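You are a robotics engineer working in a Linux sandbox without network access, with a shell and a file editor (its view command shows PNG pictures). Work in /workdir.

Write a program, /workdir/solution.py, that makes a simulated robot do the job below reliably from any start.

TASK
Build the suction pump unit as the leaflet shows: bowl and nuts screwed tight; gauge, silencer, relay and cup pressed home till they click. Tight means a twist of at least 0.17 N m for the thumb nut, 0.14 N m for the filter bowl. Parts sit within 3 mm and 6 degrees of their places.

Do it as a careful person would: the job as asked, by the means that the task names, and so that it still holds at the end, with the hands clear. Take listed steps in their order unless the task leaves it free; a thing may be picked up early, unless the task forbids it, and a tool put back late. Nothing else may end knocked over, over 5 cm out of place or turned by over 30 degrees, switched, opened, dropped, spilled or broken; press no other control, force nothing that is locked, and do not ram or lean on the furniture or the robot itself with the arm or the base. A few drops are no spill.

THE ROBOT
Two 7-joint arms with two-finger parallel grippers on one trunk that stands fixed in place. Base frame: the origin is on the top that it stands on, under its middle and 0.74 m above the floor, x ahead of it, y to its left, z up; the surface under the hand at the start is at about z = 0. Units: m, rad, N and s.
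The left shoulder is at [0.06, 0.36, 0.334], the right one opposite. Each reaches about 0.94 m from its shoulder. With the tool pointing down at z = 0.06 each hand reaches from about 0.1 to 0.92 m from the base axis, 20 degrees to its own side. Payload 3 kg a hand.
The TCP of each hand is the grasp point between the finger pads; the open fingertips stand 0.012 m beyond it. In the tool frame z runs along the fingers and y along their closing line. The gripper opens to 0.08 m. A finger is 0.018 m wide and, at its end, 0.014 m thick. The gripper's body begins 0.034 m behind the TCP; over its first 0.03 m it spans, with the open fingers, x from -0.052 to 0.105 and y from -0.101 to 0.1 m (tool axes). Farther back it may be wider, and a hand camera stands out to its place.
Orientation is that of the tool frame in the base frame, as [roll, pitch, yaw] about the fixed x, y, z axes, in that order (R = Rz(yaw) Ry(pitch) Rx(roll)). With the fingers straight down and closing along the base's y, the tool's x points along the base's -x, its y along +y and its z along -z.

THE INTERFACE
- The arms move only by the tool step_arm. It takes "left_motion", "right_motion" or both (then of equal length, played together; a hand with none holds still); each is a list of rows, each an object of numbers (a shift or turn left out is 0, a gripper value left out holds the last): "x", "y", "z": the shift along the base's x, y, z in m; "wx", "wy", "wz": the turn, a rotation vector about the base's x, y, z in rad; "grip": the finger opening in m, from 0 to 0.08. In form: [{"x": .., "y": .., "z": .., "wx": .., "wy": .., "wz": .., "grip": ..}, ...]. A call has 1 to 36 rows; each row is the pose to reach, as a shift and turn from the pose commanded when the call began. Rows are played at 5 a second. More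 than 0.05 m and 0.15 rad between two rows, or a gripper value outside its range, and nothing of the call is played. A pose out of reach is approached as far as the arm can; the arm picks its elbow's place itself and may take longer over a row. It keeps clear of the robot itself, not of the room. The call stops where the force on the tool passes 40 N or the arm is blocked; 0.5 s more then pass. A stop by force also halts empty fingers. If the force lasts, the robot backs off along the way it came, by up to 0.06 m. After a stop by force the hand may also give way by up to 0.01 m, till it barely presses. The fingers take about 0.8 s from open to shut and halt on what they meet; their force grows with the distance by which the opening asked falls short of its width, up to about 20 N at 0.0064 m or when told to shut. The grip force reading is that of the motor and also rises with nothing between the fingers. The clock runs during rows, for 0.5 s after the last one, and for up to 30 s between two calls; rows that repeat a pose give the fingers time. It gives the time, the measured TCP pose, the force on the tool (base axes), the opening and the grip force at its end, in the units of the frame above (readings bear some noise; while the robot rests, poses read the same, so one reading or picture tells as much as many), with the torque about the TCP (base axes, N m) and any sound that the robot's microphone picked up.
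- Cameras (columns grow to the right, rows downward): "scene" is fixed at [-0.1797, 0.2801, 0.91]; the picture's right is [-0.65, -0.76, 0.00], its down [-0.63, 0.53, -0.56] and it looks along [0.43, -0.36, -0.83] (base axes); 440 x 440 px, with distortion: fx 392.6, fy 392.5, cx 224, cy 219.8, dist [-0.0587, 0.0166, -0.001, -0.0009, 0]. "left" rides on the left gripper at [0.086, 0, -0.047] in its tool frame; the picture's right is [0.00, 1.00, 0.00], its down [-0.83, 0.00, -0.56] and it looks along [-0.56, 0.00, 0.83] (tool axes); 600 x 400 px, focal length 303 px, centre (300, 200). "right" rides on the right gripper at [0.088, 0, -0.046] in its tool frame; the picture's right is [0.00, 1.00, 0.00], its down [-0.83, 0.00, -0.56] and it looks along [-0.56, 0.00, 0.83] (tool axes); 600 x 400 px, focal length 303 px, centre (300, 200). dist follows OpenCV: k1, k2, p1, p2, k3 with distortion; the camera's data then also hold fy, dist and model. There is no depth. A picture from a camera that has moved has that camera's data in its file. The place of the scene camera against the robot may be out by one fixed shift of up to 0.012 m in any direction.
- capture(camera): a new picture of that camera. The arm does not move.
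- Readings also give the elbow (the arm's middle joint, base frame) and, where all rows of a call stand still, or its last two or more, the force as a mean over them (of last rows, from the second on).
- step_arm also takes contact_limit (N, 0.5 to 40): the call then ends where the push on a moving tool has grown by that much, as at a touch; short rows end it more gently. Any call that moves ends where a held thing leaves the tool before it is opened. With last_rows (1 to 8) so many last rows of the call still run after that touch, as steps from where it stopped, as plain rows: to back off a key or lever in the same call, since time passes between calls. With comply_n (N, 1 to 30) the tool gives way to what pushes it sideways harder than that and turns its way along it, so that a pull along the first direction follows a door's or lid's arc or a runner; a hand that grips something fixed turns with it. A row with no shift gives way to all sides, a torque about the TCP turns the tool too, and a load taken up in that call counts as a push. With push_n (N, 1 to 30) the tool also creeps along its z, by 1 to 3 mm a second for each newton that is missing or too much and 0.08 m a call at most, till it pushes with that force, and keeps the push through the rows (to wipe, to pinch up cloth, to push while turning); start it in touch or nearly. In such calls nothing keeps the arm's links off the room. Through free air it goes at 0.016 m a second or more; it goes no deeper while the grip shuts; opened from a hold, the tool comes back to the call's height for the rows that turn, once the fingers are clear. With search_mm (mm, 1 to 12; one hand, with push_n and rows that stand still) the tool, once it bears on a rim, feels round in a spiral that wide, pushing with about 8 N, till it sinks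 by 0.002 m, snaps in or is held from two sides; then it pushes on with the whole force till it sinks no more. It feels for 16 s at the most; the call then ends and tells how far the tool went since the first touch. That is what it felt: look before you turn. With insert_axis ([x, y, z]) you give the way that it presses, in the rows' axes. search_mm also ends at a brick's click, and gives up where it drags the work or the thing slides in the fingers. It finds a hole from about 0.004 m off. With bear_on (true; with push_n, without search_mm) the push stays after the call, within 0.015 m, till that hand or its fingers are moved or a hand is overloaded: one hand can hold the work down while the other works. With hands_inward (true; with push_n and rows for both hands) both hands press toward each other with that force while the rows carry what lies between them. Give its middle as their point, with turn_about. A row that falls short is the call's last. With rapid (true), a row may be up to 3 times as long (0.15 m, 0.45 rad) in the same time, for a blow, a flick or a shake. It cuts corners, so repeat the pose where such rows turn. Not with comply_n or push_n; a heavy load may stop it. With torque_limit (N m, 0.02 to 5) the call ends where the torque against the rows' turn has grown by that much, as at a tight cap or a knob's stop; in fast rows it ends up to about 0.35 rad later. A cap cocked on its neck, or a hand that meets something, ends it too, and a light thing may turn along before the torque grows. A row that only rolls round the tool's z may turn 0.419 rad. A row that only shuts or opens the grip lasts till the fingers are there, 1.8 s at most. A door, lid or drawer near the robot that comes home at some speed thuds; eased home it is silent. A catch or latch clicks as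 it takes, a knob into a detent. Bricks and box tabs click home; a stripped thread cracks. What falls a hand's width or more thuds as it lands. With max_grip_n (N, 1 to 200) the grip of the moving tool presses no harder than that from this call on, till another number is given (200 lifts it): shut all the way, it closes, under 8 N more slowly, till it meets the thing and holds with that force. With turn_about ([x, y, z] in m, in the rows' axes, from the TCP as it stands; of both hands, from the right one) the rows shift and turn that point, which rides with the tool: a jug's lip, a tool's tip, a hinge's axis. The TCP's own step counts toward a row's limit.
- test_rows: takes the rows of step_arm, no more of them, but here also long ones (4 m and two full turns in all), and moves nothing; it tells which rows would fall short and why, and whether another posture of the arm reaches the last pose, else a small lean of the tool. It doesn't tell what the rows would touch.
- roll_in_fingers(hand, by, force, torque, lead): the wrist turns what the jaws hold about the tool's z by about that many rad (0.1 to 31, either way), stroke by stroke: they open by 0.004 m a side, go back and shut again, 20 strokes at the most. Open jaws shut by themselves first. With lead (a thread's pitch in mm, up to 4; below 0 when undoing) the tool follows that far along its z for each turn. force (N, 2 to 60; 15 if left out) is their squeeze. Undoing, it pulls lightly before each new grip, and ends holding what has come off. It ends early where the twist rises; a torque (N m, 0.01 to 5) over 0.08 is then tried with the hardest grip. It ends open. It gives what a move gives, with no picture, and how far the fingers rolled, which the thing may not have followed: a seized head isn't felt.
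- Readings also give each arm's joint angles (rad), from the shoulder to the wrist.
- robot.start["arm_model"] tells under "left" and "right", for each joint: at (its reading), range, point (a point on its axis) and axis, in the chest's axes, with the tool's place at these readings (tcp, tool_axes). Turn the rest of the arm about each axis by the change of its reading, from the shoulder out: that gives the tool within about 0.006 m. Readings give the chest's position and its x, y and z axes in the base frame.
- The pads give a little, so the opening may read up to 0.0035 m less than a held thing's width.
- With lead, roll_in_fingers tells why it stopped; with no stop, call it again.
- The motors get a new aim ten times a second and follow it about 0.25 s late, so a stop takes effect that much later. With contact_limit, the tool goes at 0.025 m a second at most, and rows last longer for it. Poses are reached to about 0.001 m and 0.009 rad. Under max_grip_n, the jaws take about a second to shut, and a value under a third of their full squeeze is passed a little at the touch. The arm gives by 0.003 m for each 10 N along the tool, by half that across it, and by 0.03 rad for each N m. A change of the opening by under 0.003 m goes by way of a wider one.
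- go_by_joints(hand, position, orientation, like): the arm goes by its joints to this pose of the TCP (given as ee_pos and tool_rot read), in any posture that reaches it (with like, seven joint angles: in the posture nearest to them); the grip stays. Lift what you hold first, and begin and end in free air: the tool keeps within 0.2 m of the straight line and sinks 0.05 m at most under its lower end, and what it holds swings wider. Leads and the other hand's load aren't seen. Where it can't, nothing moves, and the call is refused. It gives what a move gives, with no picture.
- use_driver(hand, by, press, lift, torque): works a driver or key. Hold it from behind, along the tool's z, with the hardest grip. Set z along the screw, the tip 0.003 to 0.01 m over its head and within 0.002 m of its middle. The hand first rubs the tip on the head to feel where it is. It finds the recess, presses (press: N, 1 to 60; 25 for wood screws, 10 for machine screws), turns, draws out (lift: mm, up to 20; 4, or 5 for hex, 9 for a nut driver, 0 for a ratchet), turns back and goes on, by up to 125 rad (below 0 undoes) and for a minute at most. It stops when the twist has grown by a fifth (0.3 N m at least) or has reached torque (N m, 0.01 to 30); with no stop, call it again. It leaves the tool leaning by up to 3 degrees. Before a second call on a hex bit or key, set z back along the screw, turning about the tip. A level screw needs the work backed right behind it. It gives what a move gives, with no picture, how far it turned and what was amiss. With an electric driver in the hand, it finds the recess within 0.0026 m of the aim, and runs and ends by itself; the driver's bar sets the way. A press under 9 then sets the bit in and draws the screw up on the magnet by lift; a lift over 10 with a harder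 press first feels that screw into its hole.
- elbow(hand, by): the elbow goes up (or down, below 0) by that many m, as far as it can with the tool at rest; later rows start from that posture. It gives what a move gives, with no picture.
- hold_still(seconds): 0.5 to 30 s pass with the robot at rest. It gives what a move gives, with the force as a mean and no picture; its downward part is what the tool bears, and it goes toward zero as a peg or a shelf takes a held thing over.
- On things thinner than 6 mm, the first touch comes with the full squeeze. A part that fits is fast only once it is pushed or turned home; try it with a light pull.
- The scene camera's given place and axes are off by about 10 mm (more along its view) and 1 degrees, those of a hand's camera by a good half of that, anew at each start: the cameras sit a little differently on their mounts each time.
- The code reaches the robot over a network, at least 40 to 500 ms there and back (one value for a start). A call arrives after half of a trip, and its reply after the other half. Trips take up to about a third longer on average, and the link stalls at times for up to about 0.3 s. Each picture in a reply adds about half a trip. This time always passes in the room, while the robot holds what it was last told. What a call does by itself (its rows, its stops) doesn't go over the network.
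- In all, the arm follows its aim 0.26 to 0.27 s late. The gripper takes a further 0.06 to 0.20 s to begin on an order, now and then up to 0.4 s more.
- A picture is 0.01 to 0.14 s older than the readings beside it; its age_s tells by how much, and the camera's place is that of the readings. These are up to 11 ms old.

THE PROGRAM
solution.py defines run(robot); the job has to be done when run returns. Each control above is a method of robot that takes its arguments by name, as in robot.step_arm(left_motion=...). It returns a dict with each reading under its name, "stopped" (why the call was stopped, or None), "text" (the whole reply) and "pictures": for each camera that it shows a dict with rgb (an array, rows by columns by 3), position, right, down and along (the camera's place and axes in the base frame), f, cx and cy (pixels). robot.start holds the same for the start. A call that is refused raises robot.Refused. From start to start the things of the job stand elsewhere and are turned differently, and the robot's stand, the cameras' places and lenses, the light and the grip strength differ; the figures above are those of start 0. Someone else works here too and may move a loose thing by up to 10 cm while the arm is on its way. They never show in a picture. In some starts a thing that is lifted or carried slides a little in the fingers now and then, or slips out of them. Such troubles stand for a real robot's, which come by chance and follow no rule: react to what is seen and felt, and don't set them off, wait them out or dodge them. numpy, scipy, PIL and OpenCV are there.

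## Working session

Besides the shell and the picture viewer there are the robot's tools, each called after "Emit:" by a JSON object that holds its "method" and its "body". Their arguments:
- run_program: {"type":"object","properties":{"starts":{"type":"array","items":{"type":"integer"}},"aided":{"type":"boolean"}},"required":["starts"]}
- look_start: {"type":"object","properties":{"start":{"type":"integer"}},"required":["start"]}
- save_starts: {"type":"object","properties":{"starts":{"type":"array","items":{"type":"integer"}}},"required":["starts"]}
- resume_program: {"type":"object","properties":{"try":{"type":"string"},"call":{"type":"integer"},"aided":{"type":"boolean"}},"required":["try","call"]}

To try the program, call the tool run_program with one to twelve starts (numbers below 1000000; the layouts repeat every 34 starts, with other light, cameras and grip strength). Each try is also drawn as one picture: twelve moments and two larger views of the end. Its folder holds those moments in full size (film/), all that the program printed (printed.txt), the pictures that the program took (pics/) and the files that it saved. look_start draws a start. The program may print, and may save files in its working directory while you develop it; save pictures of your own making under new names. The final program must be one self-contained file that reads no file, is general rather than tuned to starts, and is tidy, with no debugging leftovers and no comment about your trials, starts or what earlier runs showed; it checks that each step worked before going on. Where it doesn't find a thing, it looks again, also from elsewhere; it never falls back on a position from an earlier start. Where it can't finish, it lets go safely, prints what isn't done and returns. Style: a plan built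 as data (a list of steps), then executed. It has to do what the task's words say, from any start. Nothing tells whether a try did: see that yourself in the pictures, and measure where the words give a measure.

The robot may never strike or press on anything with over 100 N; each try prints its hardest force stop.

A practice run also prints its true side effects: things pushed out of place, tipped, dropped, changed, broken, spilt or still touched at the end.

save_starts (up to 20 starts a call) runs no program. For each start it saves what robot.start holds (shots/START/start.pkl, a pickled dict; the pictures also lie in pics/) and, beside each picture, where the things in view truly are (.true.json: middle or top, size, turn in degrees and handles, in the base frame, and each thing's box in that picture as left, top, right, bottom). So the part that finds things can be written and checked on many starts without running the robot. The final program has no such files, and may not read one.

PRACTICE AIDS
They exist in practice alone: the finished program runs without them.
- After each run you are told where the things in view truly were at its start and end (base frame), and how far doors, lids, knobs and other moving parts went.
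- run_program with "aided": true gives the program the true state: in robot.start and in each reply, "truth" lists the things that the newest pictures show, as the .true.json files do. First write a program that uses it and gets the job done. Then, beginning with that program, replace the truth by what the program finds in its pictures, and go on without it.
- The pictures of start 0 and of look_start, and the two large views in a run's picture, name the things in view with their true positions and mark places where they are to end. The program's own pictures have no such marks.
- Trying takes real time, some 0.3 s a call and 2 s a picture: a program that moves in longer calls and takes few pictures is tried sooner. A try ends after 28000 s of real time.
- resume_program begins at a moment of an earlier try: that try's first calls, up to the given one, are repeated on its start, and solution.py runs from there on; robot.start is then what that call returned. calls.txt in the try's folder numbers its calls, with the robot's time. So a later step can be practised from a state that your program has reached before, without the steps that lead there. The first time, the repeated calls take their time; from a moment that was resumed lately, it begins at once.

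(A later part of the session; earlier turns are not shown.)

```bash
cd /workdir; ls; wc -l src/*; cat mk.sh; cat lg.sh; ls keep runs
```

```text
c0.pkl
c1.pkl
data
dev.py
dry.sh
fake.py
keep
kin0.py
lg.sh
lib0.py
log.txt
mk.sh
o1.txt
o2.txt
pics
prof
runs
shots
solution.py
src
src_old1
src_old2
start0
t1.py
t10.py
t11.py
t12.py
t13.py
t14.py
t15.py
t16.py
t17.py
t18.py
t19.py
t2.py
t20.py
t21.py
t22.py
t23.py
t24.py
t25.py
t26.py
t27.py
t28.py
t29.py
t3.py
t30.py
t31.py
t32.py
t33.py
t34.py
t35.py
t36.py
t37.py
t38.py
t39.py
t4.py
t40.py
t41.py
t42.py
t43.py
t44.py
t45.py
t46.py
t47.py
t48.py
t49.py
t5.py
t50.py
t51.py
t52.py
t53.py
t54.py
t55.py
t56.py
t57.py
t58.py
t59.py
t6.py
t7.py
t8.py
t9.py
truth.py
viz.py
   286 src/a_geometry.py
   115 src/b_shapes.py
   298 src/c_arms.py
   185 src/d1_edges.py
   130 src/d2_colour.py
   129 src/d3_find.py
    96 src/d4_room.py
    84 src/e_body.py
    54 src/exp0.py
   336 src/f_bench.py
   332 src/g_planner.py
   380 src/h_skills.py
    34 src/i_plan.py
    73 src/kin.py
    94 src/x_collect.py
    18 src/x_exam.py
   130 src/x_exp1.py
    55 src/x_exp2.py
    36 src/x_exp3.py
    44 src/x_exp4.py
    25 src/x_exp5.py
    24 src/x_exp6.py
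   192 src/x_log.py
    66 src/x_survey0.py
  3216 total
#!/bin/sh
# usage: mk.sh [extra file]
cd /workdir && cat src/[a-w]*_*.py $@ > solution.py && python3 -c "import solution"
#!/bin/sh
# lg.sh folder from to [v]   : compact log between call numbers
awk -v a=$2 -v b=$3 '$1+0>=a && $1+0<=b' runs/$1/log.txt | if [ -z "$4" ]; then grep -v -E '   \. | look |study|lead '; else grep -v -E 'lead '; fi | sed -E 's/^ *([0-9]+) +[0-9]+ +[0-9]+ +/\1 /; s/vacuum |thumb |filter |bronze |suction |rubber |clamp |valve //g; s/stopped in row/row/; s/; the commanded pose.*//' | cut -c1-${W:-200}
keep:
017_start13
017_start15
017_start2
017_start20
017_start23
017_start9
018_start34
018_start35
018_start36
018_start37
018_start38
018_start39
018_start40
018_start41
018_start42
018_start43
018_start44
018_start45
019_start46
019_start47
019_start48
019_start49
019_start50
019_start51
019_start52
019_start53
019_start54
019_start55
019_start56
020_start57
020_start58
020_start59
020_start60
020_start61
020_start62
020_start63
020_start64
020_start65
020_start66
020_start67
021_start15
021_start21
023_start100
023_start69
023_start70
023_start72
023_start76
023_start77
023_start78
023_start79
023_start81
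023_start82
023_start95
023_start99

runs:
002_start1
004_start0
005_start0
006_start0
007_start0
007_start1
007_start15
007_start9
008_start0
008_start1
008_start11
008_start14
008_start15
008_start21
008_start26
008_start3
008_start30
008_start5
008_start8
008_start9
009_start17
009_start2
009_start27
010_start17
010_start2
010_start27
011_start14
011_start15
011_start21
011_start23
011_start25
011_start3
012_start0
012_start1
012_start11
012_start14
012_start15
012_start21
012_start26
012_start28
012_start3
012_start30
012_start5
012_start8
013_start0
014_start9
015_start17
015_start2
015_start9
016_start10
016_start12
016_start2
016_start4
016_start6
016_start7
017_start13
017_start15
017_start2
017_start20
017_start23
017_start9
018_start34
018_start35
018_start36
018_start37
018_start38
018_start39
018_start40
018_start41
018_start42
018_start43
018_start44
018_start45
019_start46
019_start47
019_start48
019_start49
019_start50
019_start51
019_start52
019_start53
019_start54
019_start55
019_start56
020_start57
020_start58
020_start59
020_start60
020_start61
020_start62
020_start63
020_start64
020_start65
020_start66
020_start67
021_start15
021_start21
022_start9
023_start100
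023_start69
023_start70
023_start72
023_start76
023_start77
023_start78
023_start79
023_start81
023_start82
023_start95
023_start99
```

```bash
cd /workdir; cat src/h_skills.py src/i_plan.py
```

```text
# ---------------------------------------------------------------- handling the parts

ATTEMPTS = 8
PATIENCE = 1500
HOPS = [np.zeros(3)] * 2 + [radius * np.array([np.cos(a), np.sin(a), 0]) for radius, count in ((0.0009, 4), (0.0017, 6))
                            for a in np.arange(count) * 2 * np.pi / count + 1000 * radius]
GRIP_SPREAD = np.array([0.0007, 0.0002, 0.001, 0.015, 0.025, 0.02])


@dataclass
class Step:
    """A part that goes to a site of the chassis, and how it is made fast there.

    The heights are those of its underside, in millimetres: where it enters, where it comes to rest, and at home.
    Where the fingers have no room, it may be let go by as much as drop above its rest.
    """
    part: str
    site: tuple
    entry: float
    rest: float
    home: float
    finish: str = 'leave'
    pitch: float = 0.0
    torque: float = 0.0
    drop: float = 0.0

    def seat(self, height):
        return shift(np.array([*self.site, height]) * MM)


@dataclass
class Hold:
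    """A part in a hand, and a rotation of the tool at which it can be laid down."""
    hand: str
    name: str
    grasp: Grasp
    lie: np.ndarray


class Fitter:
    """Carries out the steps, checks each, and tries again where one did not work."""

    def __init__(self, robot, parts):
        self.body = Body(robot)
        self.bench = Bench(self.body, parts)
        self.exits, self.doubted, self.staged, self.placed = {}, [], [], None

    def persist(self, action):
        """Tries something until it works, so many times and for so many seconds at most."""
        deadline = self.body.reading['clock'] + PATIENCE
        for shunned in self.bench.shunned.values():
            shunned.clear()
        for attempt in range(1, ATTEMPTS + 1):
            try:
                return action()
            except Trouble:
                self.recover()
                if attempt == ATTEMPTS or self.body.reading['clock'] > deadline:
                    raise

    def carry_out(self, step):
        def go_on():
            if self.placed is None:
                self.bring(step)
            getattr(self, step.finish)(step)

        self.placed, self.body.clicks = None, 0
        self.persist(go_on)

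    def bring(self, step):
        """Gets a part from wherever it is on to its site, planning afresh after every move."""
        bench = self.bench
        for _ in range(10):
            part = self.held_part() if bench.held else bench.find(step.part)
            seat = bench.chassis.pose @ step.seat(step.rest)
            moves = Planner(bench, part, seat, step.drop * MM).best(bench.held)
            if not moves:
                self.set_down() if bench.held else self.make_room(part, seat)
            elif not bench.held:
                self.pick(part, moves[0])
            elif isinstance(moves[0], Meeting):
                self.hand_over(moves[0])
            elif self.insert(step, moves[0]):
                return
        self.set_down()
        raise Trouble(f'the {step.part} could not be brought to its site')

    def make_room(self, part, seat):
        """Moves one loose part to a free spot: the one that is wanted, or else one that is near it or near its seat."""
        bench = self.bench
        fresh = [t for t in bench.loose() if all(norm(t.centre - spot) > 0.04 for spot in self.staged)]
        focus = part.centre if part in fresh else seat[:3, 3]
        near = [t for t in fresh if norm(t.centre - focus) < 0.14]
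        for lead in sorted(near, key=lambda t: norm(t.centre - focus) - t.centre[2]):
            leads = [t for t in bench.loose() if t.name == lead.name and overlap(t, lead)]
            for thing in [part] if lead is part else bench.examine(leads[0]) if leads else ():
                if approach := Planner(bench, thing).snatching():
                    self.pick(thing, approach)
                    return self.set_down()
        self.staged.clear()
        raise Trouble(f'the hands have no room at the {part.name}')

    # ---- going in and drawing back

    def hover(self, approach):
        """Brings a hand high above one of the tool poses of an approach, and tells which pose that is."""
        bench, body, hand = self.bench, self.body, approach.hand
        bench.park(OTHER[hand])
        if not bench.held:
            body.grip(hand, approach.opening)
        k = bench.travel(hand, approach.hovers, bench.held.grasp.load if bench.held else None)
        tool, top = approach.tools[k], forward(hand, approach.hovers[k])[7, :3, 3]
        if not body.reaches(hand, tool):
            self.balk(hand, tool, 'the arm cannot go down there')
        self.exits[hand] = top, unit(top - tool[:3, 3])
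        return tool

    def balk(self, hand, tool, reason):
        """Gives up a tool pose, so that the next plan takes another one if it can."""
        way = between(self.body.pose(hand), tool, [0.3, 0.6, 1])
        self.bench.shunned[hand].append(follow(hand, self.body.joints(hand), way)[-1])
        raise Trouble(reason)

    def come_down(self, hand, tool):
        if self.body.glide(hand, shift(0.025 * self.exits[hand][1]) @ tool, 6):
            self.body.glide(hand, tool, 4, 0.003)
        if norm((self.body.pose(hand) - tool)[:3, 3]) > 0.004:
            self.balk(hand, tool, 'the hand met something on its way down')

    def withdraw(self, hand):
        """Draws a hand back the way it came in."""
        if hand in self.exits:
            top, way = self.exits.pop(hand)
            if not any(self.body.nudge(hand, max(0, (top - self.body.pose(hand)[:3, 3]) @ way) * way, limit)
                       for limit in (10, 20)):
                raise Trouble(f'the {hand} hand is caught')

    def recover(self):
        """Takes both hands back into free air."""
        for hand in HANDS:
            with suppress(Trouble):
                self.withdraw(hand)

    # ---- the part in the hand

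    def held_part(self):
        held = self.bench.held
        return Thing(held.name, held.grasp.shape, self.body.pose(held.hand) @ inv(held.grasp.pose))

    def close_on(self, hand, part, tool, width=None):
        """Shuts a hand that stands at about a tool pose on a part, and tells the grasp that this gives.

        The pads centre the part; along them it stays where it was.
        """
        body, opening = self.body, self.body.opening(hand)
        body.grip(hand, 0)
        width = width or max(body.opening(hand) + 0.001, 0.007)
        if not -0.0048 < body.opening(hand) - width < 0.003:
            body.grip(hand, opening)
            self.balk(hand, tool, f'the fingers missed the {part.name}')
        miss = apply(inv(body.pose(hand)), tool[:3, 3])
        return Grasp(part.shape, inv(part.pose) @ tool @ shift(-miss * [1, 0, 1]), width)

    def feel(self):
        """Checks that the part is still between the pads as it was."""
        held, opening = self.bench.held, self.body.opening(self.bench.held.hand)
        if opening < 0.002:
            self.bench.last_seen[held.name] = self.held_part().centre * [1, 1, 0]
            self.bench.held = None
            self.withdraw(held.hand)
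            self.body.grip(held.hand, 0.06)
            raise Trouble(f'the {held.name} slipped out of the fingers')
        if abs(opening - held.grasp.width + 0.001) > 0.0045:
            held.grasp = Grasp(held.grasp.shape, held.grasp.pose, opening + 0.001)
            self.recover()
            self.set_down()
            raise Trouble(f'the {held.name} turned in the fingers')

    def regard(self, views):
        """Measures afresh how the part sits between the pads, and tells how far it had slid.

        The likeliest case comes first and counts most: it is as it was, it has sunk, or it has shifted anyhow.
        """
        held, belief = self.bench.held, self.held_part()
        kind, tool, fingers = KINDS[held.name], self.body.pose(held.hand), [view.fingers[0] for view in views]
        ray, closing = unit(belief.centre - views[0].eye), tool[:3, 1]
        depth, angle = lattice(ticks(0.012, 0.002), ticks(0.65, 0.05)).T
        shifted = shift(np.outer(depth, ray)) @ about(tool[:3, 3], rotmat(np.outer(angle, closing))) @ belief.pose
        sinking = np.outer(np.arange(0.002, 0.016, 0.0004), closing * closing[2] - UP)
        cases = [(1.15, 1, [belief.pose]), (1.08, 1.5, search(kind, views, belief.pose[None], sinking)[0]),
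                 (1, 4, search(kind, views, shifted, np.outer(ticks(0.012, 0.0004), np.cross(ray, closing)), 3)[0])]
        options = []
        for credit, slack, poses in cases:
            for pose in poses:
                prior = pose, GRIP_SPREAD * [slack, 1, slack, 1, slack, 1], tool[:3, :3]
                part = fit(belief.at(pose), views, (4, 3, 2, 1.5), FREE, fingers, prior=prior)
                options.append((credit * agreement(part, views, fingers), part))
        part = max(options, key=first)[1]
        held.grasp = Grasp(part.shape, inv(part.pose) @ tool, held.grasp.width)
        return norm(part.cloud() - belief.cloud()).max()

    # ---- picking, passing and putting down

    def pick(self, part, approach):
        bench, hand = self.bench, approach.hand
        tool, view, others = self.hover(approach), bench.snap(hand), bench.things(without=part)
        lying = part.pose, [0.003, 0.003, 0.0005, 0.02, 0.02, 0.05], np.eye(3)
        seen = fit(part, [view], occluders=others, prior=lying)
        if merit(seen, [view]) > 0.2 and norm(seen.centre - part.centre) < 0.004:
            part, tool = part.at(shift(seen.centre - part.centre) @ part.pose), shift(seen.centre - part.centre) @ tool
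        elif view.shows(part.centre[None], others, 20)[0] and all(norm(spot - part.centre) > 0.003 for spot in self.doubted):
            self.doubted.append(part.centre)
            bench.leads[part] = SURE
            bench.notice(view, [part.name])
            raise Trouble(f'the {part.name} is no longer where it was')
        self.come_down(hand, tool)
        if approach.grasp:
            part = part.at(tool @ inv(approach.grasp.pose))
        grasp = self.close_on(hand, part, tool, approach.grasp and approach.grasp.width)
        bench.held = Hold(hand, part.name, grasp, tool[:3, :3])
        bench.forget(part)
        self.withdraw(hand)
        self.feel()

    def hand_over(self, meeting):
        bench, body, held = self.bench, self.body, self.bench.held
        giver, taker, grasp = held.hand, OTHER[held.hand], meeting.grasp
        bench.park(taker)
        body.grip(taker, grasp.span)
        bench.travel(giver, [meeting.giving], held.grasp.load)
        self.feel()
        bench.travel(taker, meeting.taking)
        self.exits[taker] = body.pose(taker)[:3, 3], -body.pose(taker)[:3, 2]
        body.glide(taker, self.held_part().pose @ grasp.pose @ shift(0, 0, -0.06), 6)
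        self.feel()
        self.regard([bench.snap(giver), bench.snap(taker)])
        tool = self.held_part().pose @ grasp.pose
        if hands_gap((inv(held.grasp.pose) @ grasp.pose)[None], held.grasp.width, grasp.span) < 0.001:
            raise Trouble(f'the {held.name} slid too far for the other hand to take it')
        if body.reaches(taker, tool) and body.glide(taker, tool @ shift(0, 0, -0.028), 5):
            body.settle(taker, tool @ shift(0, 0, -0.028), np.zeros(3), tool[:3, 2])
            body.nudge(taker, 0.028 * tool[:3, 2], 5, 0.003)
        if norm((body.pose(taker) - tool)[:3, 3]) > 0.004:
            self.balk(taker, tool, 'the hands could not meet')
        grasp = self.close_on(taker, self.held_part(), tool, grasp.width)
        bench.held = Hold(taker, held.name, grasp, grasp.pose[:3, :3] if grasp.slant < 0.85 else DOWN)
        body.grip(giver, held.grasp.span)
        back = -body.pose(giver)[:3, 2]
        self.exits = {giver: (body.pose(giver)[:3, 3] + STANDOFF * back, back)}
        self.withdraw(giver)
        bench.park(giver)
        self.feel()

    def set_down(self):
        """Lays a held part on a free spot of the bench, from where it can be picked up anew."""
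        bench, body, held = self.bench, self.body, self.bench.held
        if not held:
            return
        opening, spots, options = min(held.grasp.span + 0.004, 0.08), bench.free_spots()[:40:2], []
        for price, rot in enumerate((held.lie, DOWN)):
            reach = -(np.vstack([held.grasp.load, box_points(hand_boxes(opening), 1)]) @ rot[2]).min()
            tools = frame(turn(2, HEADINGS) @ rot, spots[:, None] + (reach + 0.004) * UP).reshape(-1, 4, 4)
            costs = 4 * price + 0.1 * np.arange(len(spots)).repeat(len(HEADINGS))
            options.append(descent(bench.space(held.hand, bench.things()), held.grasp, tools, opening, CRUISE, costs))
        if not any(options):
            raise Trouble(f'there is no room to put the {held.name} down')
        tool = self.hover(cheapest(options))
        if body.glide(held.hand, shift(0, 0, 0.02) @ tool, 3):
            body.glide(held.hand, shift(0, 0, -0.007) @ tool, 2, 0.0015)
        body.grip(held.hand, opening)
        self.staged.append(self.held_part().centre)
        bench.leads[self.held_part()], bench.held = 1.0, None
        self.withdraw(held.hand)

    # ---- fitting

    def insert(self, step, approach):
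        """Lowers the held part on to its site, feeling round if it lands on a rim. False if it needs a new plan."""
        bench, body, hand = self.bench, self.body, approach.hand
        tool = self.hover(approach)
        seat = inv(bench.chassis.pose) @ tool @ inv(approach.grasp.pose)
        depth, overshoot = step.entry * MM - seat[2, 3], 0.003 * (seat[2, 3] < (step.rest + 1) * MM)
        for hop in HOPS:
            self.feel()
            view = bench.snap(hand)
            if max(self.regard([view]), bench.refit_chassis(view, [self.held_part()])) > 0.003:
                self.withdraw(hand)
                return False
            above = shift(hop + (depth + 0.004) * UP) @ bench.chassis.pose @ seat @ bench.held.grasp.pose
            if body.glide(hand, above, 5):
                body.settle(hand, above, inv(bench.held.grasp.pose)[:3, 3], UP)
                if body.nudge(hand, -0.008 * UP, 3, 0.001):
                    body.nudge(hand, (0.004 - depth - overshoot) * UP, 4, 0.0015)
            if body.clicks or self.held_part().pose[2, 3] < seat[2, 3] + min(0.004, depth / 2):
                break
            body.nudge(hand, max(0.003, above[2, 3] + 0.004 - body.pose(hand)[2, 3]) * UP, 12)
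        else:
            self.withdraw(hand)
            self.set_down()
            raise Trouble(f'the {step.part} would not go on')
        if step.finish == 'press' and not body.clicks:
            body.nudge(hand, ((step.home - 5) * MM - self.held_part().pose[2, 3]) * UP, 14, 0.001)
        body.grip(hand, approach.opening)
        self.placed, bench.held = Thing(step.part, approach.grasp.shape, seat), None
        bench.fitted.append(self.placed)
        self.withdraw(hand)
        self.measure(step, hand)
        return True

    def measure(self, step, hand, tight=False):
        """Looks at the part on its site and notes its height. If it does not sit there, it counts as loose again."""
        bench, view, placed = self.bench, self.bench.snap(hand), self.placed
        bench.refit_chassis(view)
        site, others = bench.chassis.pose @ placed.pose, bench.assembly(without=placed)
        heights = np.arange(step.home - 3, step.entry + 2) * MM - site[2, 3]
        pose = search(KINDS[step.part], [view], shift(np.outer(heights, UP)) @ site, np.zeros((1, 3)))[0][0]
        sitting = pose, [0.001, 0.001, 0.005, 0.05, 0.05, 0.05], np.eye(3)
        part = fit(placed.at(pose), [view], (3, 2, 1.5), FREE, others, prior=sitting)

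        def sits(thing):
            offset = thing.pose[:3, 3] - site[:3, 3]
            return (norm(offset[:2]) < 0.0027 and angle_between(thing.axis, UP) < 0.09
                    and step.home - 3 < thing.pose[2, 3] / MM < step.rest + 2.7)

        if merit(part, [view]) > SURE and sits(part):
            placed.pose[2, 3] = part.pose[2, 3]
        elif tight or step.finish == 'press' and self.body.clicks:
            placed.pose[2, 3] = step.home * MM
        else:
            bench.fitted.remove(placed)
            bench.leads[part], self.placed = 1.0, None
            studied = bench.examine(part)
            if not studied or not sits(part := studied[0]):
                raise Trouble(f'the {step.part} does not sit on its site')
            bench.forget(part)
            bench.fitted.append(placed)
            placed.pose[2, 3], self.placed = part.pose[2, 3], placed

    def leave(self, step):
        """A part that only lies in its place needs nothing more."""

    def press(self, step):
        """Presses a part home with the shut fingertips, unless it has clicked home already."""
        bench, body, shape = self.bench, self.body, self.placed.shape
        if body.clicks:
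            return
        grasp = Grasp(shape, frame(DOWN, (shape.corners[:, 2].max() + 0.0135) * UP), 0.0)
        approach = Planner(bench, self.placed, bench.chassis.pose @ step.seat(step.home)).from_above([grasp], 0.002)
        if not approach:
            raise Trouble(f'there is no room to press the {step.part}')
        hand, tool = approach.hand, self.hover(approach)
        body.glide(hand, shift(0, 0, self.placed.pose[2, 3] - step.home * MM + 0.004) @ tool, 5)
        body.glide(hand, shift(0, 0, -0.014) @ tool, 30, 0.001)
        self.withdraw(hand)
        body.grip(hand, 0.06)
        self.measure(step, hand)
        if not body.clicks and self.placed.pose[2, 3] / MM > step.home + 1:
            raise Trouble(f'the {step.part} has not clicked home')

    def screw(self, step):
        """Rolls a nut or the bowl down its thread, stroke by stroke, until the twist shows that it is tight."""
        bench, body = self.bench, self.body
        plan = Planner(bench, self.placed, bench.chassis.pose @ step.seat(step.home)).screwing()
        if not plan:
            raise Trouble(f'there is no room to turn the {step.part}')
        approach, stroke = plan
        hand, tool = approach.hand, shift(0, 0, 0.001) @ self.hover(approach)
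        self.come_down(hand, tool)
        thread = 2 * np.pi * (step.rest - step.home + 1.5) / step.pitch
        for _ in range(int(thread / (stroke - 0.2)) + 2):
            reply = body.call('roll_in_fingers', hand=hand, by=stroke, force=15, torque=step.torque, lead=step.pitch)
            if reply['stopped'] or body.call('step_arm', **body.motion(hand, tool, grip=approach.opening))['stopped']:
                break
        tight = 'rose to the torque' in str(reply['stopped'])
        self.withdraw(hand)
        self.measure(step, hand, tight)
        if not tight or self.placed.pose[2, 3] / MM > step.home + 2.7:
            self.balk(hand, tool, f'the {step.part} is not tight')


# ---------------------------------------------------------------- the job

PLAN = [
    Step('rubber pad', NEST, entry=27, rest=8.5, home=8.5, drop=10),
    Step('vacuum pump', NEST, entry=27, rest=20.5, home=20.5),
    Step('clamp plate', NEST, entry=77, rest=42.3, home=42.3),
    Step('thumb nut', STUD_A, entry=63.3, rest=53.4, home=47.3, finish='screw', pitch=1, torque=0.25),
    Step('thumb nut', STUD_B, entry=63.3, rest=53.4, home=47.3, finish='screw', pitch=1, torque=0.25),
    Step('valve coil', VALVE, entry=81.5, rest=36.6, home=36.6),
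    Step('filter element', FILTER, entry=48, rest=32.5, home=32.5),
    Step('thumb nut', VALVE, entry=81.5, rest=72.5, home=66.6, finish='screw', pitch=1, torque=0.25),
    Step('filter bowl', FILTER, entry=62.5, rest=31.3, home=25.4, finish='screw', pitch=2, torque=0.22),
    Step('bronze silencer', VENT, entry=31.6, rest=19, home=15.5, finish='press'),
    Step('vacuum gauge', PORT, entry=33.3, rest=20.5, home=17, finish='press'),
    Step('suction cup', BARB, entry=42, rest=36, home=33.2, finish='press'),
    Step('relay', SOCKET, entry=24.2, rest=17, home=14, finish='press')]


def run(robot):
    fitter, left = Fitter(robot, [step.part for step in PLAN]), list(PLAN)
    try:
        fitter.persist(fitter.bench.survey)
        while left:
            fitter.carry_out(left[0])
            left.pop(0)
    except Trouble as trouble:
        print(f'Stopped: {trouble}. Not done: ' + ', '.join(step.part for step in left))
    for tidy in (fitter.set_down, partial(fitter.bench.park, 'left'), partial(fitter.bench.park, 'right')):
        try:
            tidy()
        except Trouble as trouble:
            print(f'While clearing the hands: {trouble}.')
    if not left:
        print('The pump unit is built.')
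```

```bash
cd /workdir; cat src/e_body.py src/f_bench.py
```

```text
# ---------------------------------------------------------------- the robot

class Body:
    """The robot's controls and its latest readings."""

    def __init__(self, robot):
        self.robot, self.reading, self.clicks = robot, robot.start, 0
        self.limits = {h: np.sort(np.array(robot.start['arm_model'][h]['range']).T * JOINT_SIGNS[h] + JOINT_OFFSETS, 0)
                       for h in HANDS}

    def call(self, control, **arguments):
        try:
            reply = getattr(self.robot, control)(**arguments)
        except self.robot.Refused as refusal:
            raise Trouble(f'{control} was refused: {refusal}') from None
        if 'clock' in reply:
            self.reading = reply
        self.clicks += any(sound in str(reply.get('heard')) for sound in ('click', 'snap'))
        return reply

    def joints(self, hand):
        return np.array(self.reading[hand + '_joint angles']) * JOINT_SIGNS[hand] + JOINT_OFFSETS

    def pose(self, hand):
        rot = Rotation.from_euler('xyz', self.reading[hand + '_tool_rot']).as_matrix()
        return frame(rot, self.reading[hand + '_ee_pos'])

    def opening(self, hand):
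        return self.reading[hand + '_opening']

    def grip(self, hand, opening):
        self.call('step_arm', **{hand + '_motion': [{'grip': float(np.clip(opening, 0, 0.08))}]})

    def motion(self, hand, pose, pace=0.02, **fingers):
        """The rows that take the tool straight to a pose, by so many metres each."""
        start = self.pose(hand)
        way = np.r_[pose[:3, 3] - start[:3, 3], rotvec(pose[:3, :3] @ start[:3, :3].T)]
        count = min(36, int(max(norm(way[:3]) / pace, norm(way[3:]) / 0.13)) + 1)
        return {hand + '_motion': [dict(zip(('x', 'y', 'z', 'wx', 'wy', 'wz'), (way * (k + 1) / count).tolist()), **fingers)
                                   for k in range(count)]}

    def reaches(self, hand, pose):
        """Whether the robot would take the tool straight to a pose."""
        return 'would fall short' not in self.call('test_rows', **self.motion(hand, pose))['text']

    def glide(self, hand, pose, limit, pace=0.02):
        """Moves the tool straight to a pose, or until it pushes with so many newtons. Tells whether it got there."""
        reply = self.call('step_arm', **self.motion(hand, pose, pace), contact_limit=limit)
        return not reply['stopped'] and norm(self.pose(hand)[:3, 3] - pose[:3, 3]) < 0.005

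    def nudge(self, hand, offset, limit, pace=0.02):
        return self.glide(hand, shift(offset) @ self.pose(hand), limit, pace)

    def settle(self, hand, pose, point, axis):
        """Trims the tool's pose until a point that rides with it is in line with its goal along an axis."""
        for _ in range(4):
            if norm(np.cross(apply(self.pose(hand), point) - apply(pose, point), axis)) < 0.0003:
                return
            self.call('step_arm', **self.motion(hand, between(self.pose(hand), pose, [0.6])[0]))

    def swing_to(self, hand, q):
        """Goes by the joints, in pieces short enough for the robot to keep to the way. Tells whether it did."""
        start = self.joints(hand)
        for pieces in range(int(np.abs(q - start)[:6].max() / 1.2) + 1, 8):
            stops = np.linspace(start, q, 8 * pieces + 1)
            track = forward(hand, stops)[:, 7, :3, 3]
            legs = [track[8 * k:8 * k + 9] for k in range(pieces)]
            if all(norm(leg - np.linspace(leg[0], leg[-1], 9)).max() < 0.12
                   and leg[:, 2].min() > leg[[0, -1], 2].min() - 0.03 for leg in legs):
                break
        for stop in stops[8::8]:
            pose = forward(hand, stop)[7]
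            try:
                reply = self.call('go_by_joints', hand=hand, position=pose[:3, 3].tolist(), orientation=euler(pose),
                                  like=((stop - JOINT_OFFSETS) * JOINT_SIGNS[hand]).tolist())
            except Trouble:
                return False
            if reply['stopped']:
                raise Trouble(reply['stopped'])
            if np.abs(self.joints(hand) - stop).max() > 0.15:
                return False
        return True


# ---------------------------------------------------------------- what is known about the bench

HEADINGS = np.arange(12) * np.pi / 6
SURE = 0.25


def fence(*solids):
    return Thing('fence', Shape(*solids, spacing=1))


# Routes keep above LOW_ZONE. Until the room has been measured, they also keep out of the zones where it might be.
LOW_ZONE = fence(slab(-200, 800, -1400, 700, 0, 50))
UNKNOWN_ZONES = fence(
    slab(-200, 800, -1400, 700, 0, 110), slab(700, 900, -1400, 900, 0, 1500),
    Solid(slab(450, 900, -1400, 400, 0, 0).lower, slab(650, 900, -1400, 400, 0, 320).upper, 'grey'))


def overlap(a, b):
    return min(a.distance(b.centre), b.distance(a.centre)) < 0.003


def behind_balls(eye, points, balls, radii):
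    """Whether any of some balls lies between an eye and each point."""
    rays = points - eye
    along = np.clip(rays @ (balls - eye).T / (rays * rays).sum(1)[:, None], 0, 1)
    return (norm(eye + along[..., None] * rays[:, None] - balls) < radii).any(1)


class Bench:
    """The room and the work as the cameras have shown them, and the ways to move and look among them."""

    def __init__(self, body, kit):
        self.body, self.kit, self.held = body, Counter(kit), None
        self.cameras = {h: Camera(h, inv(body.pose(h)) @ given_pose(body.reading['pictures'][h])) for h in HANDS}
        self.shunned, self.trails = ({hand: [] for hand in HANDS} for _ in range(2))
        self.wall, self.furniture, self.screens = -0.52, [UNKNOWN_ZONES], [FEET, POLE]
        self.chassis, self.boards, self.fitted = None, [], []
        self.leads, self.last_seen = {}, {}

    # ---- the model

    def unfitted(self):
        """How many parts of each kind must be lying about."""
        return self.kit - Counter(part.name for part in self.fitted + [self.held] if part)

    def loose(self):
        """The likeliest reading of the leads: no two parts in one place, and no more of a kind than there are."""
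        kept, left = [], self.unfitted()
        for lead in sorted(self.leads, key=self.leads.get, reverse=True):
            if left[lead.name] and not any(overlap(lead, other) for other in kept):
                kept.append(lead)
                left[lead.name] -= 1
        return kept

    def assembly(self, without=None):
        """The chassis and the parts fitted to it, whose poses are kept in its frame."""
        parts = [t.at(self.chassis.pose @ t.pose) for t in self.fitted if t is not without]
        return [self.chassis] + parts if self.chassis else []

    def things(self, without=None):
        return self.assembly(without) + [t for t in self.boards + self.loose() if t is not without]

    def space(self, hand, things, other_q=None, transit=False):
        walls = [fence(slab(-1000, 1000, -2000, self.wall / MM + 12 * transit, 0, 1500))] + self.furniture + [LOW_ZONE] * transit
        other_q = RESTS[OTHER[hand]][0] if other_q is None else other_q
        return Space(hand, self.body.limits[hand], walls, things, other_q, self.shunned[hand])

    def forget(self, thing):
        self.leads = {lead: score for lead, score in self.leads.items() if not overlap(lead, thing)}

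    # ---- moving

    def travel(self, hand, postures, load=None):
        """Takes an arm through free air to the first of some postures that it can get to, and tells which."""
        body, opening, trail = self.body, self.body.opening(hand), self.trails[hand]
        space = self.space(hand, self.things(), body.joints(OTHER[hand]), transit=True)

        def slide_to(q):
            return np.abs(q - body.joints(hand)).max() < 0.01 or body.glide(hand, forward(hand, q)[7], 8)

        def swing_to(q):
            trail.append(body.joints(hand))
            if not (arrived := body.swing_to(hand, q)):
                self.shunned[hand].append(q)
            return arrived

        slide_to(space.roomier(body.joints(hand), opening, load))
        for k, q in enumerate(postures[:5]):
            goal = space.roomier(q, opening, load)
            for _ in range(2):
                if not (way := space.route(body.joints(hand), goal, opening, load, trail[-12:])):
                    break
                if all(map(swing_to, way)) and (goal is q or slide_to(q)):
                    return k
        self.shunned[hand] += list(postures[:5])
        raise Trouble(f'the {hand} arm found no way')

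    def park(self, hand):
        if np.abs(self.body.joints(hand) - RESTS[hand])[:, :6].max(1).min() > 0.1:
            self.travel(hand, RESTS[hand])
        self.trails[hand].clear()

    def free_spots(self):
        """Level spots on the table and the boards with room all round, the best first."""
        spots = lattice(np.arange(0.16, 0.52, 0.02), np.arange(self.wall + 0.12, 0.3, 0.02), [0.004])
        ring = spots[:, None] + 0.035 * turn(2, HEADINGS)[:, 0]
        on_board = np.min([board.distance(ring) for board in self.boards], 0) < 0
        spots[:, 2] = BOARD_TOP * on_board[:, 0]
        raised = np.vstack([points[points[:, 2] > BOARD_TOP * (t in self.boards) + 0.002, :2]
                            for t in self.things() for points in [t.cloud()]])
        room = np.min([cKDTree(raised).query(spots[:, :2])[0], FEET.distance(spots) - 0.06]
                      + [t.distance(spots + 0.004 * UP) - 0.03 for t in self.screens], 0)
        worth = np.minimum(room, 0.11) - 0.05 * norm(spots - self.chassis.centre) - 0.05 * np.ptp(on_board * 1, axis=1)
        return spots[np.argsort(-worth)]

    # ---- looking

    def snap(self, hand):
        picture = self.body.call('capture', camera=hand)['pictures'][hand]
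        return View(picture, self.cameras[hand], self.body.pose(hand), self.body.opening(hand))

    def look(self, target, distance, tilt, hands=None, headings=HEADINGS, unlike=(), cover=None):
        """A picture of a point from about that far off and that far from plumb, or None if no camera gets there.

        It is taken from another side than the views in unlike, and shows as many of the points in cover as it can.
        """
        target = np.asarray(target, float)
        reach, heading, pitch, lean = lattice(distance * np.array([1, 1.25, 1.55]), headings,
                                              tilt + np.array([0, -0.25, 0.25, 0.5]), (0, 0.4, -0.4)).T
        rots = turn(2, heading) @ turn(0, lean) @ turn(1, np.arccos(MOUNT[2, 2]) - pitch) @ DOWN
        tools = frame(rots, target - reach[:, None] * (rots @ MOUNT[:3, 2]) - rots @ MOUNT[:3, 3])
        eyes = tools @ MOUNT
        costs = 2 * np.abs(angle_between(-eyes[:, :3, 2], UP) - tilt) + 8 * (reach - distance)
        for view in unlike:
            costs += 3 * np.maximum(0, 0.9 - angle_between(eyes[:, :3, 2], view.pose[:3, 2]))
            costs += np.maximum(0, 1.2 - angle_between(eyes[:, :3, 0], view.pose[:3, 0]))
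        if cover is not None:
            local = apply(inv(eyes), cover[norm(cover - target) < 0.35])
            costs -= 3 * (np.abs(local[..., :2]) < local[..., 2:] * [0.8, 0.5]).all(-1).mean(1)
        near = [t for t in self.things() if t.distance(target) > 0.008]
        for thing, offset in product(self.screens + near, ((0.012, 0, 0), (-0.012, 0, 0), (0, 0.012, 0), (0, -0.012, 0))):
            costs += thing.hides(eyes[:, :3, 3], np.tile(target + offset, (len(eyes), 1)))
        for hand in hands or sorted(HANDS, key=lambda h: norm(BASES[h] - target) + 0.1 * (h == 'left')):
            space = self.space(hand, self.things(), transit=True)
            usable = np.flatnonzero(space.hand_gap(tools, 0.08) > 0.02)
            usable = usable[np.argsort(costs[usable])[:150]]
            which, q = space.solutions(tools[usable], 0.2)
            prices = costs[usable][which] + 0.3 * np.abs(q - self.body.joints(hand)).max(1)
            prices[space.strain(q) > 4] = np.inf
            postures = [q for _, k, q in space.choices(which, q, prices, 10, 0.02)
                        if not self.behind_arm(hand, q, eyes[usable[k], :3, 3], target[None])[0]]
            try:
                if postures:
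                    self.park(OTHER[hand])
                    self.travel(hand, postures)
                    return self.snap(hand)
            except Trouble:
                continue
        return None

    @staticmethod
    def behind_arm(hand, q, eye, points):
        upper = BALL_LINKS <= 4
        return behind_balls(eye, points, link_balls(forward(hand, q))[upper], BALL_RADII[upper])

    def look_round(self, target, sights, hands=None):
        """Pictures of a point from different sides, one for each distance and tilt as far as they can be had."""
        views = []
        for distance, tilt in sights:
            views += filter(None, [self.look(target, distance, tilt, hands, unlike=views)])
        return views

    def sweep(self, distance, tilt, least, near=None):
        """Pictures that cover the table, those near a point first, till no patch of so many unseen spots is left."""
        unseen = lattice(np.arange(-0.02, 0.6, 0.025), np.arange(self.wall + 0.02, 0.36, 0.025), [0.02])
        unseen = unseen[np.min([t.distance(unseen) for t in self.screens], 0) > 0.012]
        while len(unseen):
            crowd = (norm(unseen[:, None] - unseen) < 0.6 * distance).sum(1)
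            if crowd.max() < least:
                return
            target = unseen[(crowd / (1 if near is None else 0.03 + norm(unseen - near))).argmax()]
            view, done = self.look(target, distance, tilt, cover=unseen), norm(unseen - target) < 0.06
            if view:
                seen = view.shows(unseen, self.screens, 30) & (norm(unseen - view.eye) < 1.4 * distance)
                for hand in HANDS:
                    seen &= ~self.behind_arm(hand, self.body.joints(hand), view.eye, unseen)
                done |= seen
                yield view
            unseen = unseen[~done]

    # ---- getting to know the bench

    def survey(self):
        """Finds the room, the chassis, the boards and the parts, and calibrates the cameras on the chassis."""
        self.chassis, self.boards, self.leads = None, [], {}
        self.park('left')
        walls = [self.look((0.3, -0.6, 0), 0.45, 0.75, ['right'], [-QUARTER])]
        if walls[0] is None:
            raise Trouble('the side wall could not be looked at')
        self.wall = (wall_foot(walls) or self.wall - 0.025) + 0.025
        fronts = self.front_views(0.42)
        overviews = list(self.sweep(0.34, 0, 12))
        self.find_chassis(overviews)
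        self.wall = wall_foot(walls + overviews) or self.wall
        self.find_furniture(fronts)
        self.find_boards(overviews)
        for view in overviews:
            self.notice(view, KINDS)

    def find_furniture(self, views):
        leaflet, panel = Thing('leaflet', LEAFLET), Thing('panel', PANEL)
        for distance in (0.5, 0.36, None):
            options = [[locate(leaflet, views, (0.54, y, -1.8), (0.72, y + 0.08, -1.35)) for y in self.wall + ticks(0.2, 0.1) + 0.4],
                       [locate(panel, views, (0.35, self.wall + 0.6, 0), (0.6, self.wall + 1.0, 0), 0.02)]]
            leaflet, panel = (max((fit(t, views, (5, 4, 3, 2), FLAT) for t in kind), key=lambda t: agreement(t, views))
                              for kind in options)
            if min(agreement(leaflet, views), agreement(panel, views)) > 0.3:
                break
            if not distance:
                raise Trouble('the leaflet and the switch panel were not made out')
            views = self.front_views(distance) or views
        stand = Thing('stand', LEAFLET_STAND, leaflet.pose)
        back = max(0.7, apply(stand.pose, stand.shape.corners)[:, 0].max())
        self.furniture = [stand, panel, fence(slab(back / MM, 1200, -1400, 900, 0, 1500))]
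        self.screens = [FEET, POLE, stand, panel]

    def front_views(self, distance):
        return [view for y, hand in ((self.wall + 0.42, 'right'), (self.wall + 0.85, 'left'))
                if (view := self.look((0.5, y, 0), distance, 0.55, [hand, OTHER[hand]], [0, 0.4, -0.4]))]

    def find_chassis(self, views):
        rough = locate(Thing('chassis', CHASSIS), views, (0.1, self.wall + 0.1, -np.pi), (0.5, 0.25, np.pi))
        self.chassis = rough
        sights = ((0.24, 0.58), (0.24, 0.3), (0.16, 0.58), (0.18, 0.75))
        close = [view for hand in HANDS for view in self.look_round(rough.centre - 0.02 * UP, sights, [hand])]
        if any(sum(view.camera is camera for view in close) < 2 for camera in self.cameras.values()):
            raise Trouble('the chassis could not be looked at with both cameras')
        options = [rough.at(rough.pose @ spin(angle)) for angle in (0, np.pi)]
        self.chassis = calibrate(options, close, views)
        if agreement(self.chassis, close) < 0.35:
            raise Trouble('the chassis was not made out')

    def find_boards(self, views):
        """Finds two patches of wood, and tells by their edges which is the small board and which the large."""
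        taken, readings, score = [self.chassis], [], cache(partial(agreement, views=views, occluders=self.screens))
        for _ in range(2):
            rough = locate(Thing('board', SMALL_BOARD), views, (0.1, self.wall + 0.05, 0), (0.5, 0.3, np.pi),
                           allowed=lambda spots: np.min([t.distance(spots) for t in taken], 0) > 0.05)
            readings.append([max((fit(relocate(Thing('board', shape, rough.pose @ spin(angle)), views, 0.045, 0.15),
                                      views, (6, 4, 3, 2), FLAT, self.screens) for angle in (0, QUARTER)), key=score)
                             for shape in (SMALL_BOARD, LARGE_BOARD)])
            taken.append(max(readings[-1], key=score))
        small, large = max(((a[0], b[1]) for a, b in (readings, readings[::-1])), key=lambda pair: sum(map(score, pair)))
        laden = either_way(Thing('board', LADEN_BOARD, large.pose), views, self.screens)
        self.boards = [either_way(small, views, self.screens), large.at(laden.pose)]

    # ---- finding the parts

    def notice(self, view, names, on_chassis=False):
        """Notes the parts of some kinds that a picture seems to show."""
        solid = self.screens + ([] if on_chassis else [self.chassis])

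        def allowed(spots):
            inside = (spots[:, 0] > -0.1) & (spots[:, 0] < 0.7) & (spots[:, 1] > self.wall) & (spots[:, 1] < 0.5)
            seen = view.shows(spots, self.screens)
            return inside & seen & (np.min([t.distance(spots * [1, 1, 0.2]) for t in solid], 0) > 0)

        for name in names:
            for score, thing in sightings(view, name, allowed):
                rivals = [lead for lead in self.leads if lead.name == name and overlap(lead, thing)]
                if score > max([0.2] + [self.leads[lead] for lead in rivals]) and not self.in_assembly(thing):
                    self.leads = {lead: s for lead, s in self.leads.items() if lead not in rivals} | {thing: score}

    def in_assembly(self, thing):
        """Whether a supposed part is really a piece of the chassis or one of the parts fitted to it."""
        return any(t.distance(thing.centre) < (0.015 if t.name == thing.name else 0) for t in self.assembly())

    def missing(self):
        return list(self.unfitted() - Counter(lead.name for lead in self.loose()))

    def examine(self, lead):
        """Looks closely at a lead from two sides, and corrects or drops it and the leads round it."""
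        views = self.look_round(lead.centre, [(0.16, 0.58)] * 2)
        self.last_seen[lead.name] = lead.centre
        if len(views) < 2:
            del self.leads[lead]
            return []
        self.boards = [fit(board, views, (4, 3, 2), FLAT, self.things(board)) if board.distance(lead.centre) < 0.06 else board
                       for board in self.boards]
        studied = []
        for old in [t for t in self.leads if norm(t.centre - lead.centre) < 0.13]:
            occluders = self.screens + [t for t in self.things() if t.name in KINDS and not overlap(t, old)] + [self.chassis]
            if old is lead or all(view.shows(old.centre[None], occluders, 35)[0] for view in views):
                del self.leads[old]
                score, thing = study(old.name, views, old.centre, occluders)
                if score > SURE:
                    self.leads[thing] = score + 0.15
                    studied += [thing] * (old is lead)
        for view in views:
            self.notice(view, set(self.missing() + [lead.name] * (not studied)))
        return studied

    def follow_leads(self, name):
        for _ in range(6):
            leads = [t for t in self.loose() if t.name == name] or [t for t in self.leads if t.name == name]
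            if not leads:
                return None
            for thing in self.examine(max(leads, key=self.leads.get)):
                if thing in self.loose():
                    return thing
                self.leads.pop(thing, None)
        return None

    def find(self, name):
        """A loose part of a kind, seen closely just now. If no lead is borne out, the table is searched again."""
        if thing := self.follow_leads(name):
            return thing
        for distance, tilt in ((0.28, 0.1), (0.24, 0.55)):
            for view in self.sweep(distance, tilt, 1, self.last_seen.get(name)):
                self.notice(view, set(self.missing() + [name]), on_chassis=True)
                if thing := self.follow_leads(name):
                    return thing
        raise Trouble(f'no {name} was found')

    def refit_chassis(self, view, occluders=()):
        """Corrects the chassis's pose from a close picture, and tells how far that moved it."""
        old, occluders = self.chassis, [*occluders, *self.assembly()[1:]]
        new = fit(old, [view], (3, 2, 1.5), FLAT, occluders)
        if agreement(new, [view], occluders) < 0.45:
            sought = [fit(relocate(old, [view], *span), [view], (5, 3, 2, 1.5), FLAT, occluders)
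                      for span in ((0.015, 0.1), (0.1, 0.4))]
            new = max([new] + sought, key=lambda option: agreement(option, [view], occluders))
        if agreement(new, [view], occluders) < 0.25:
            raise Trouble('the chassis is not where it was')
        self.chassis = new
        return norm(new.cloud() - old.cloud()).max()
```

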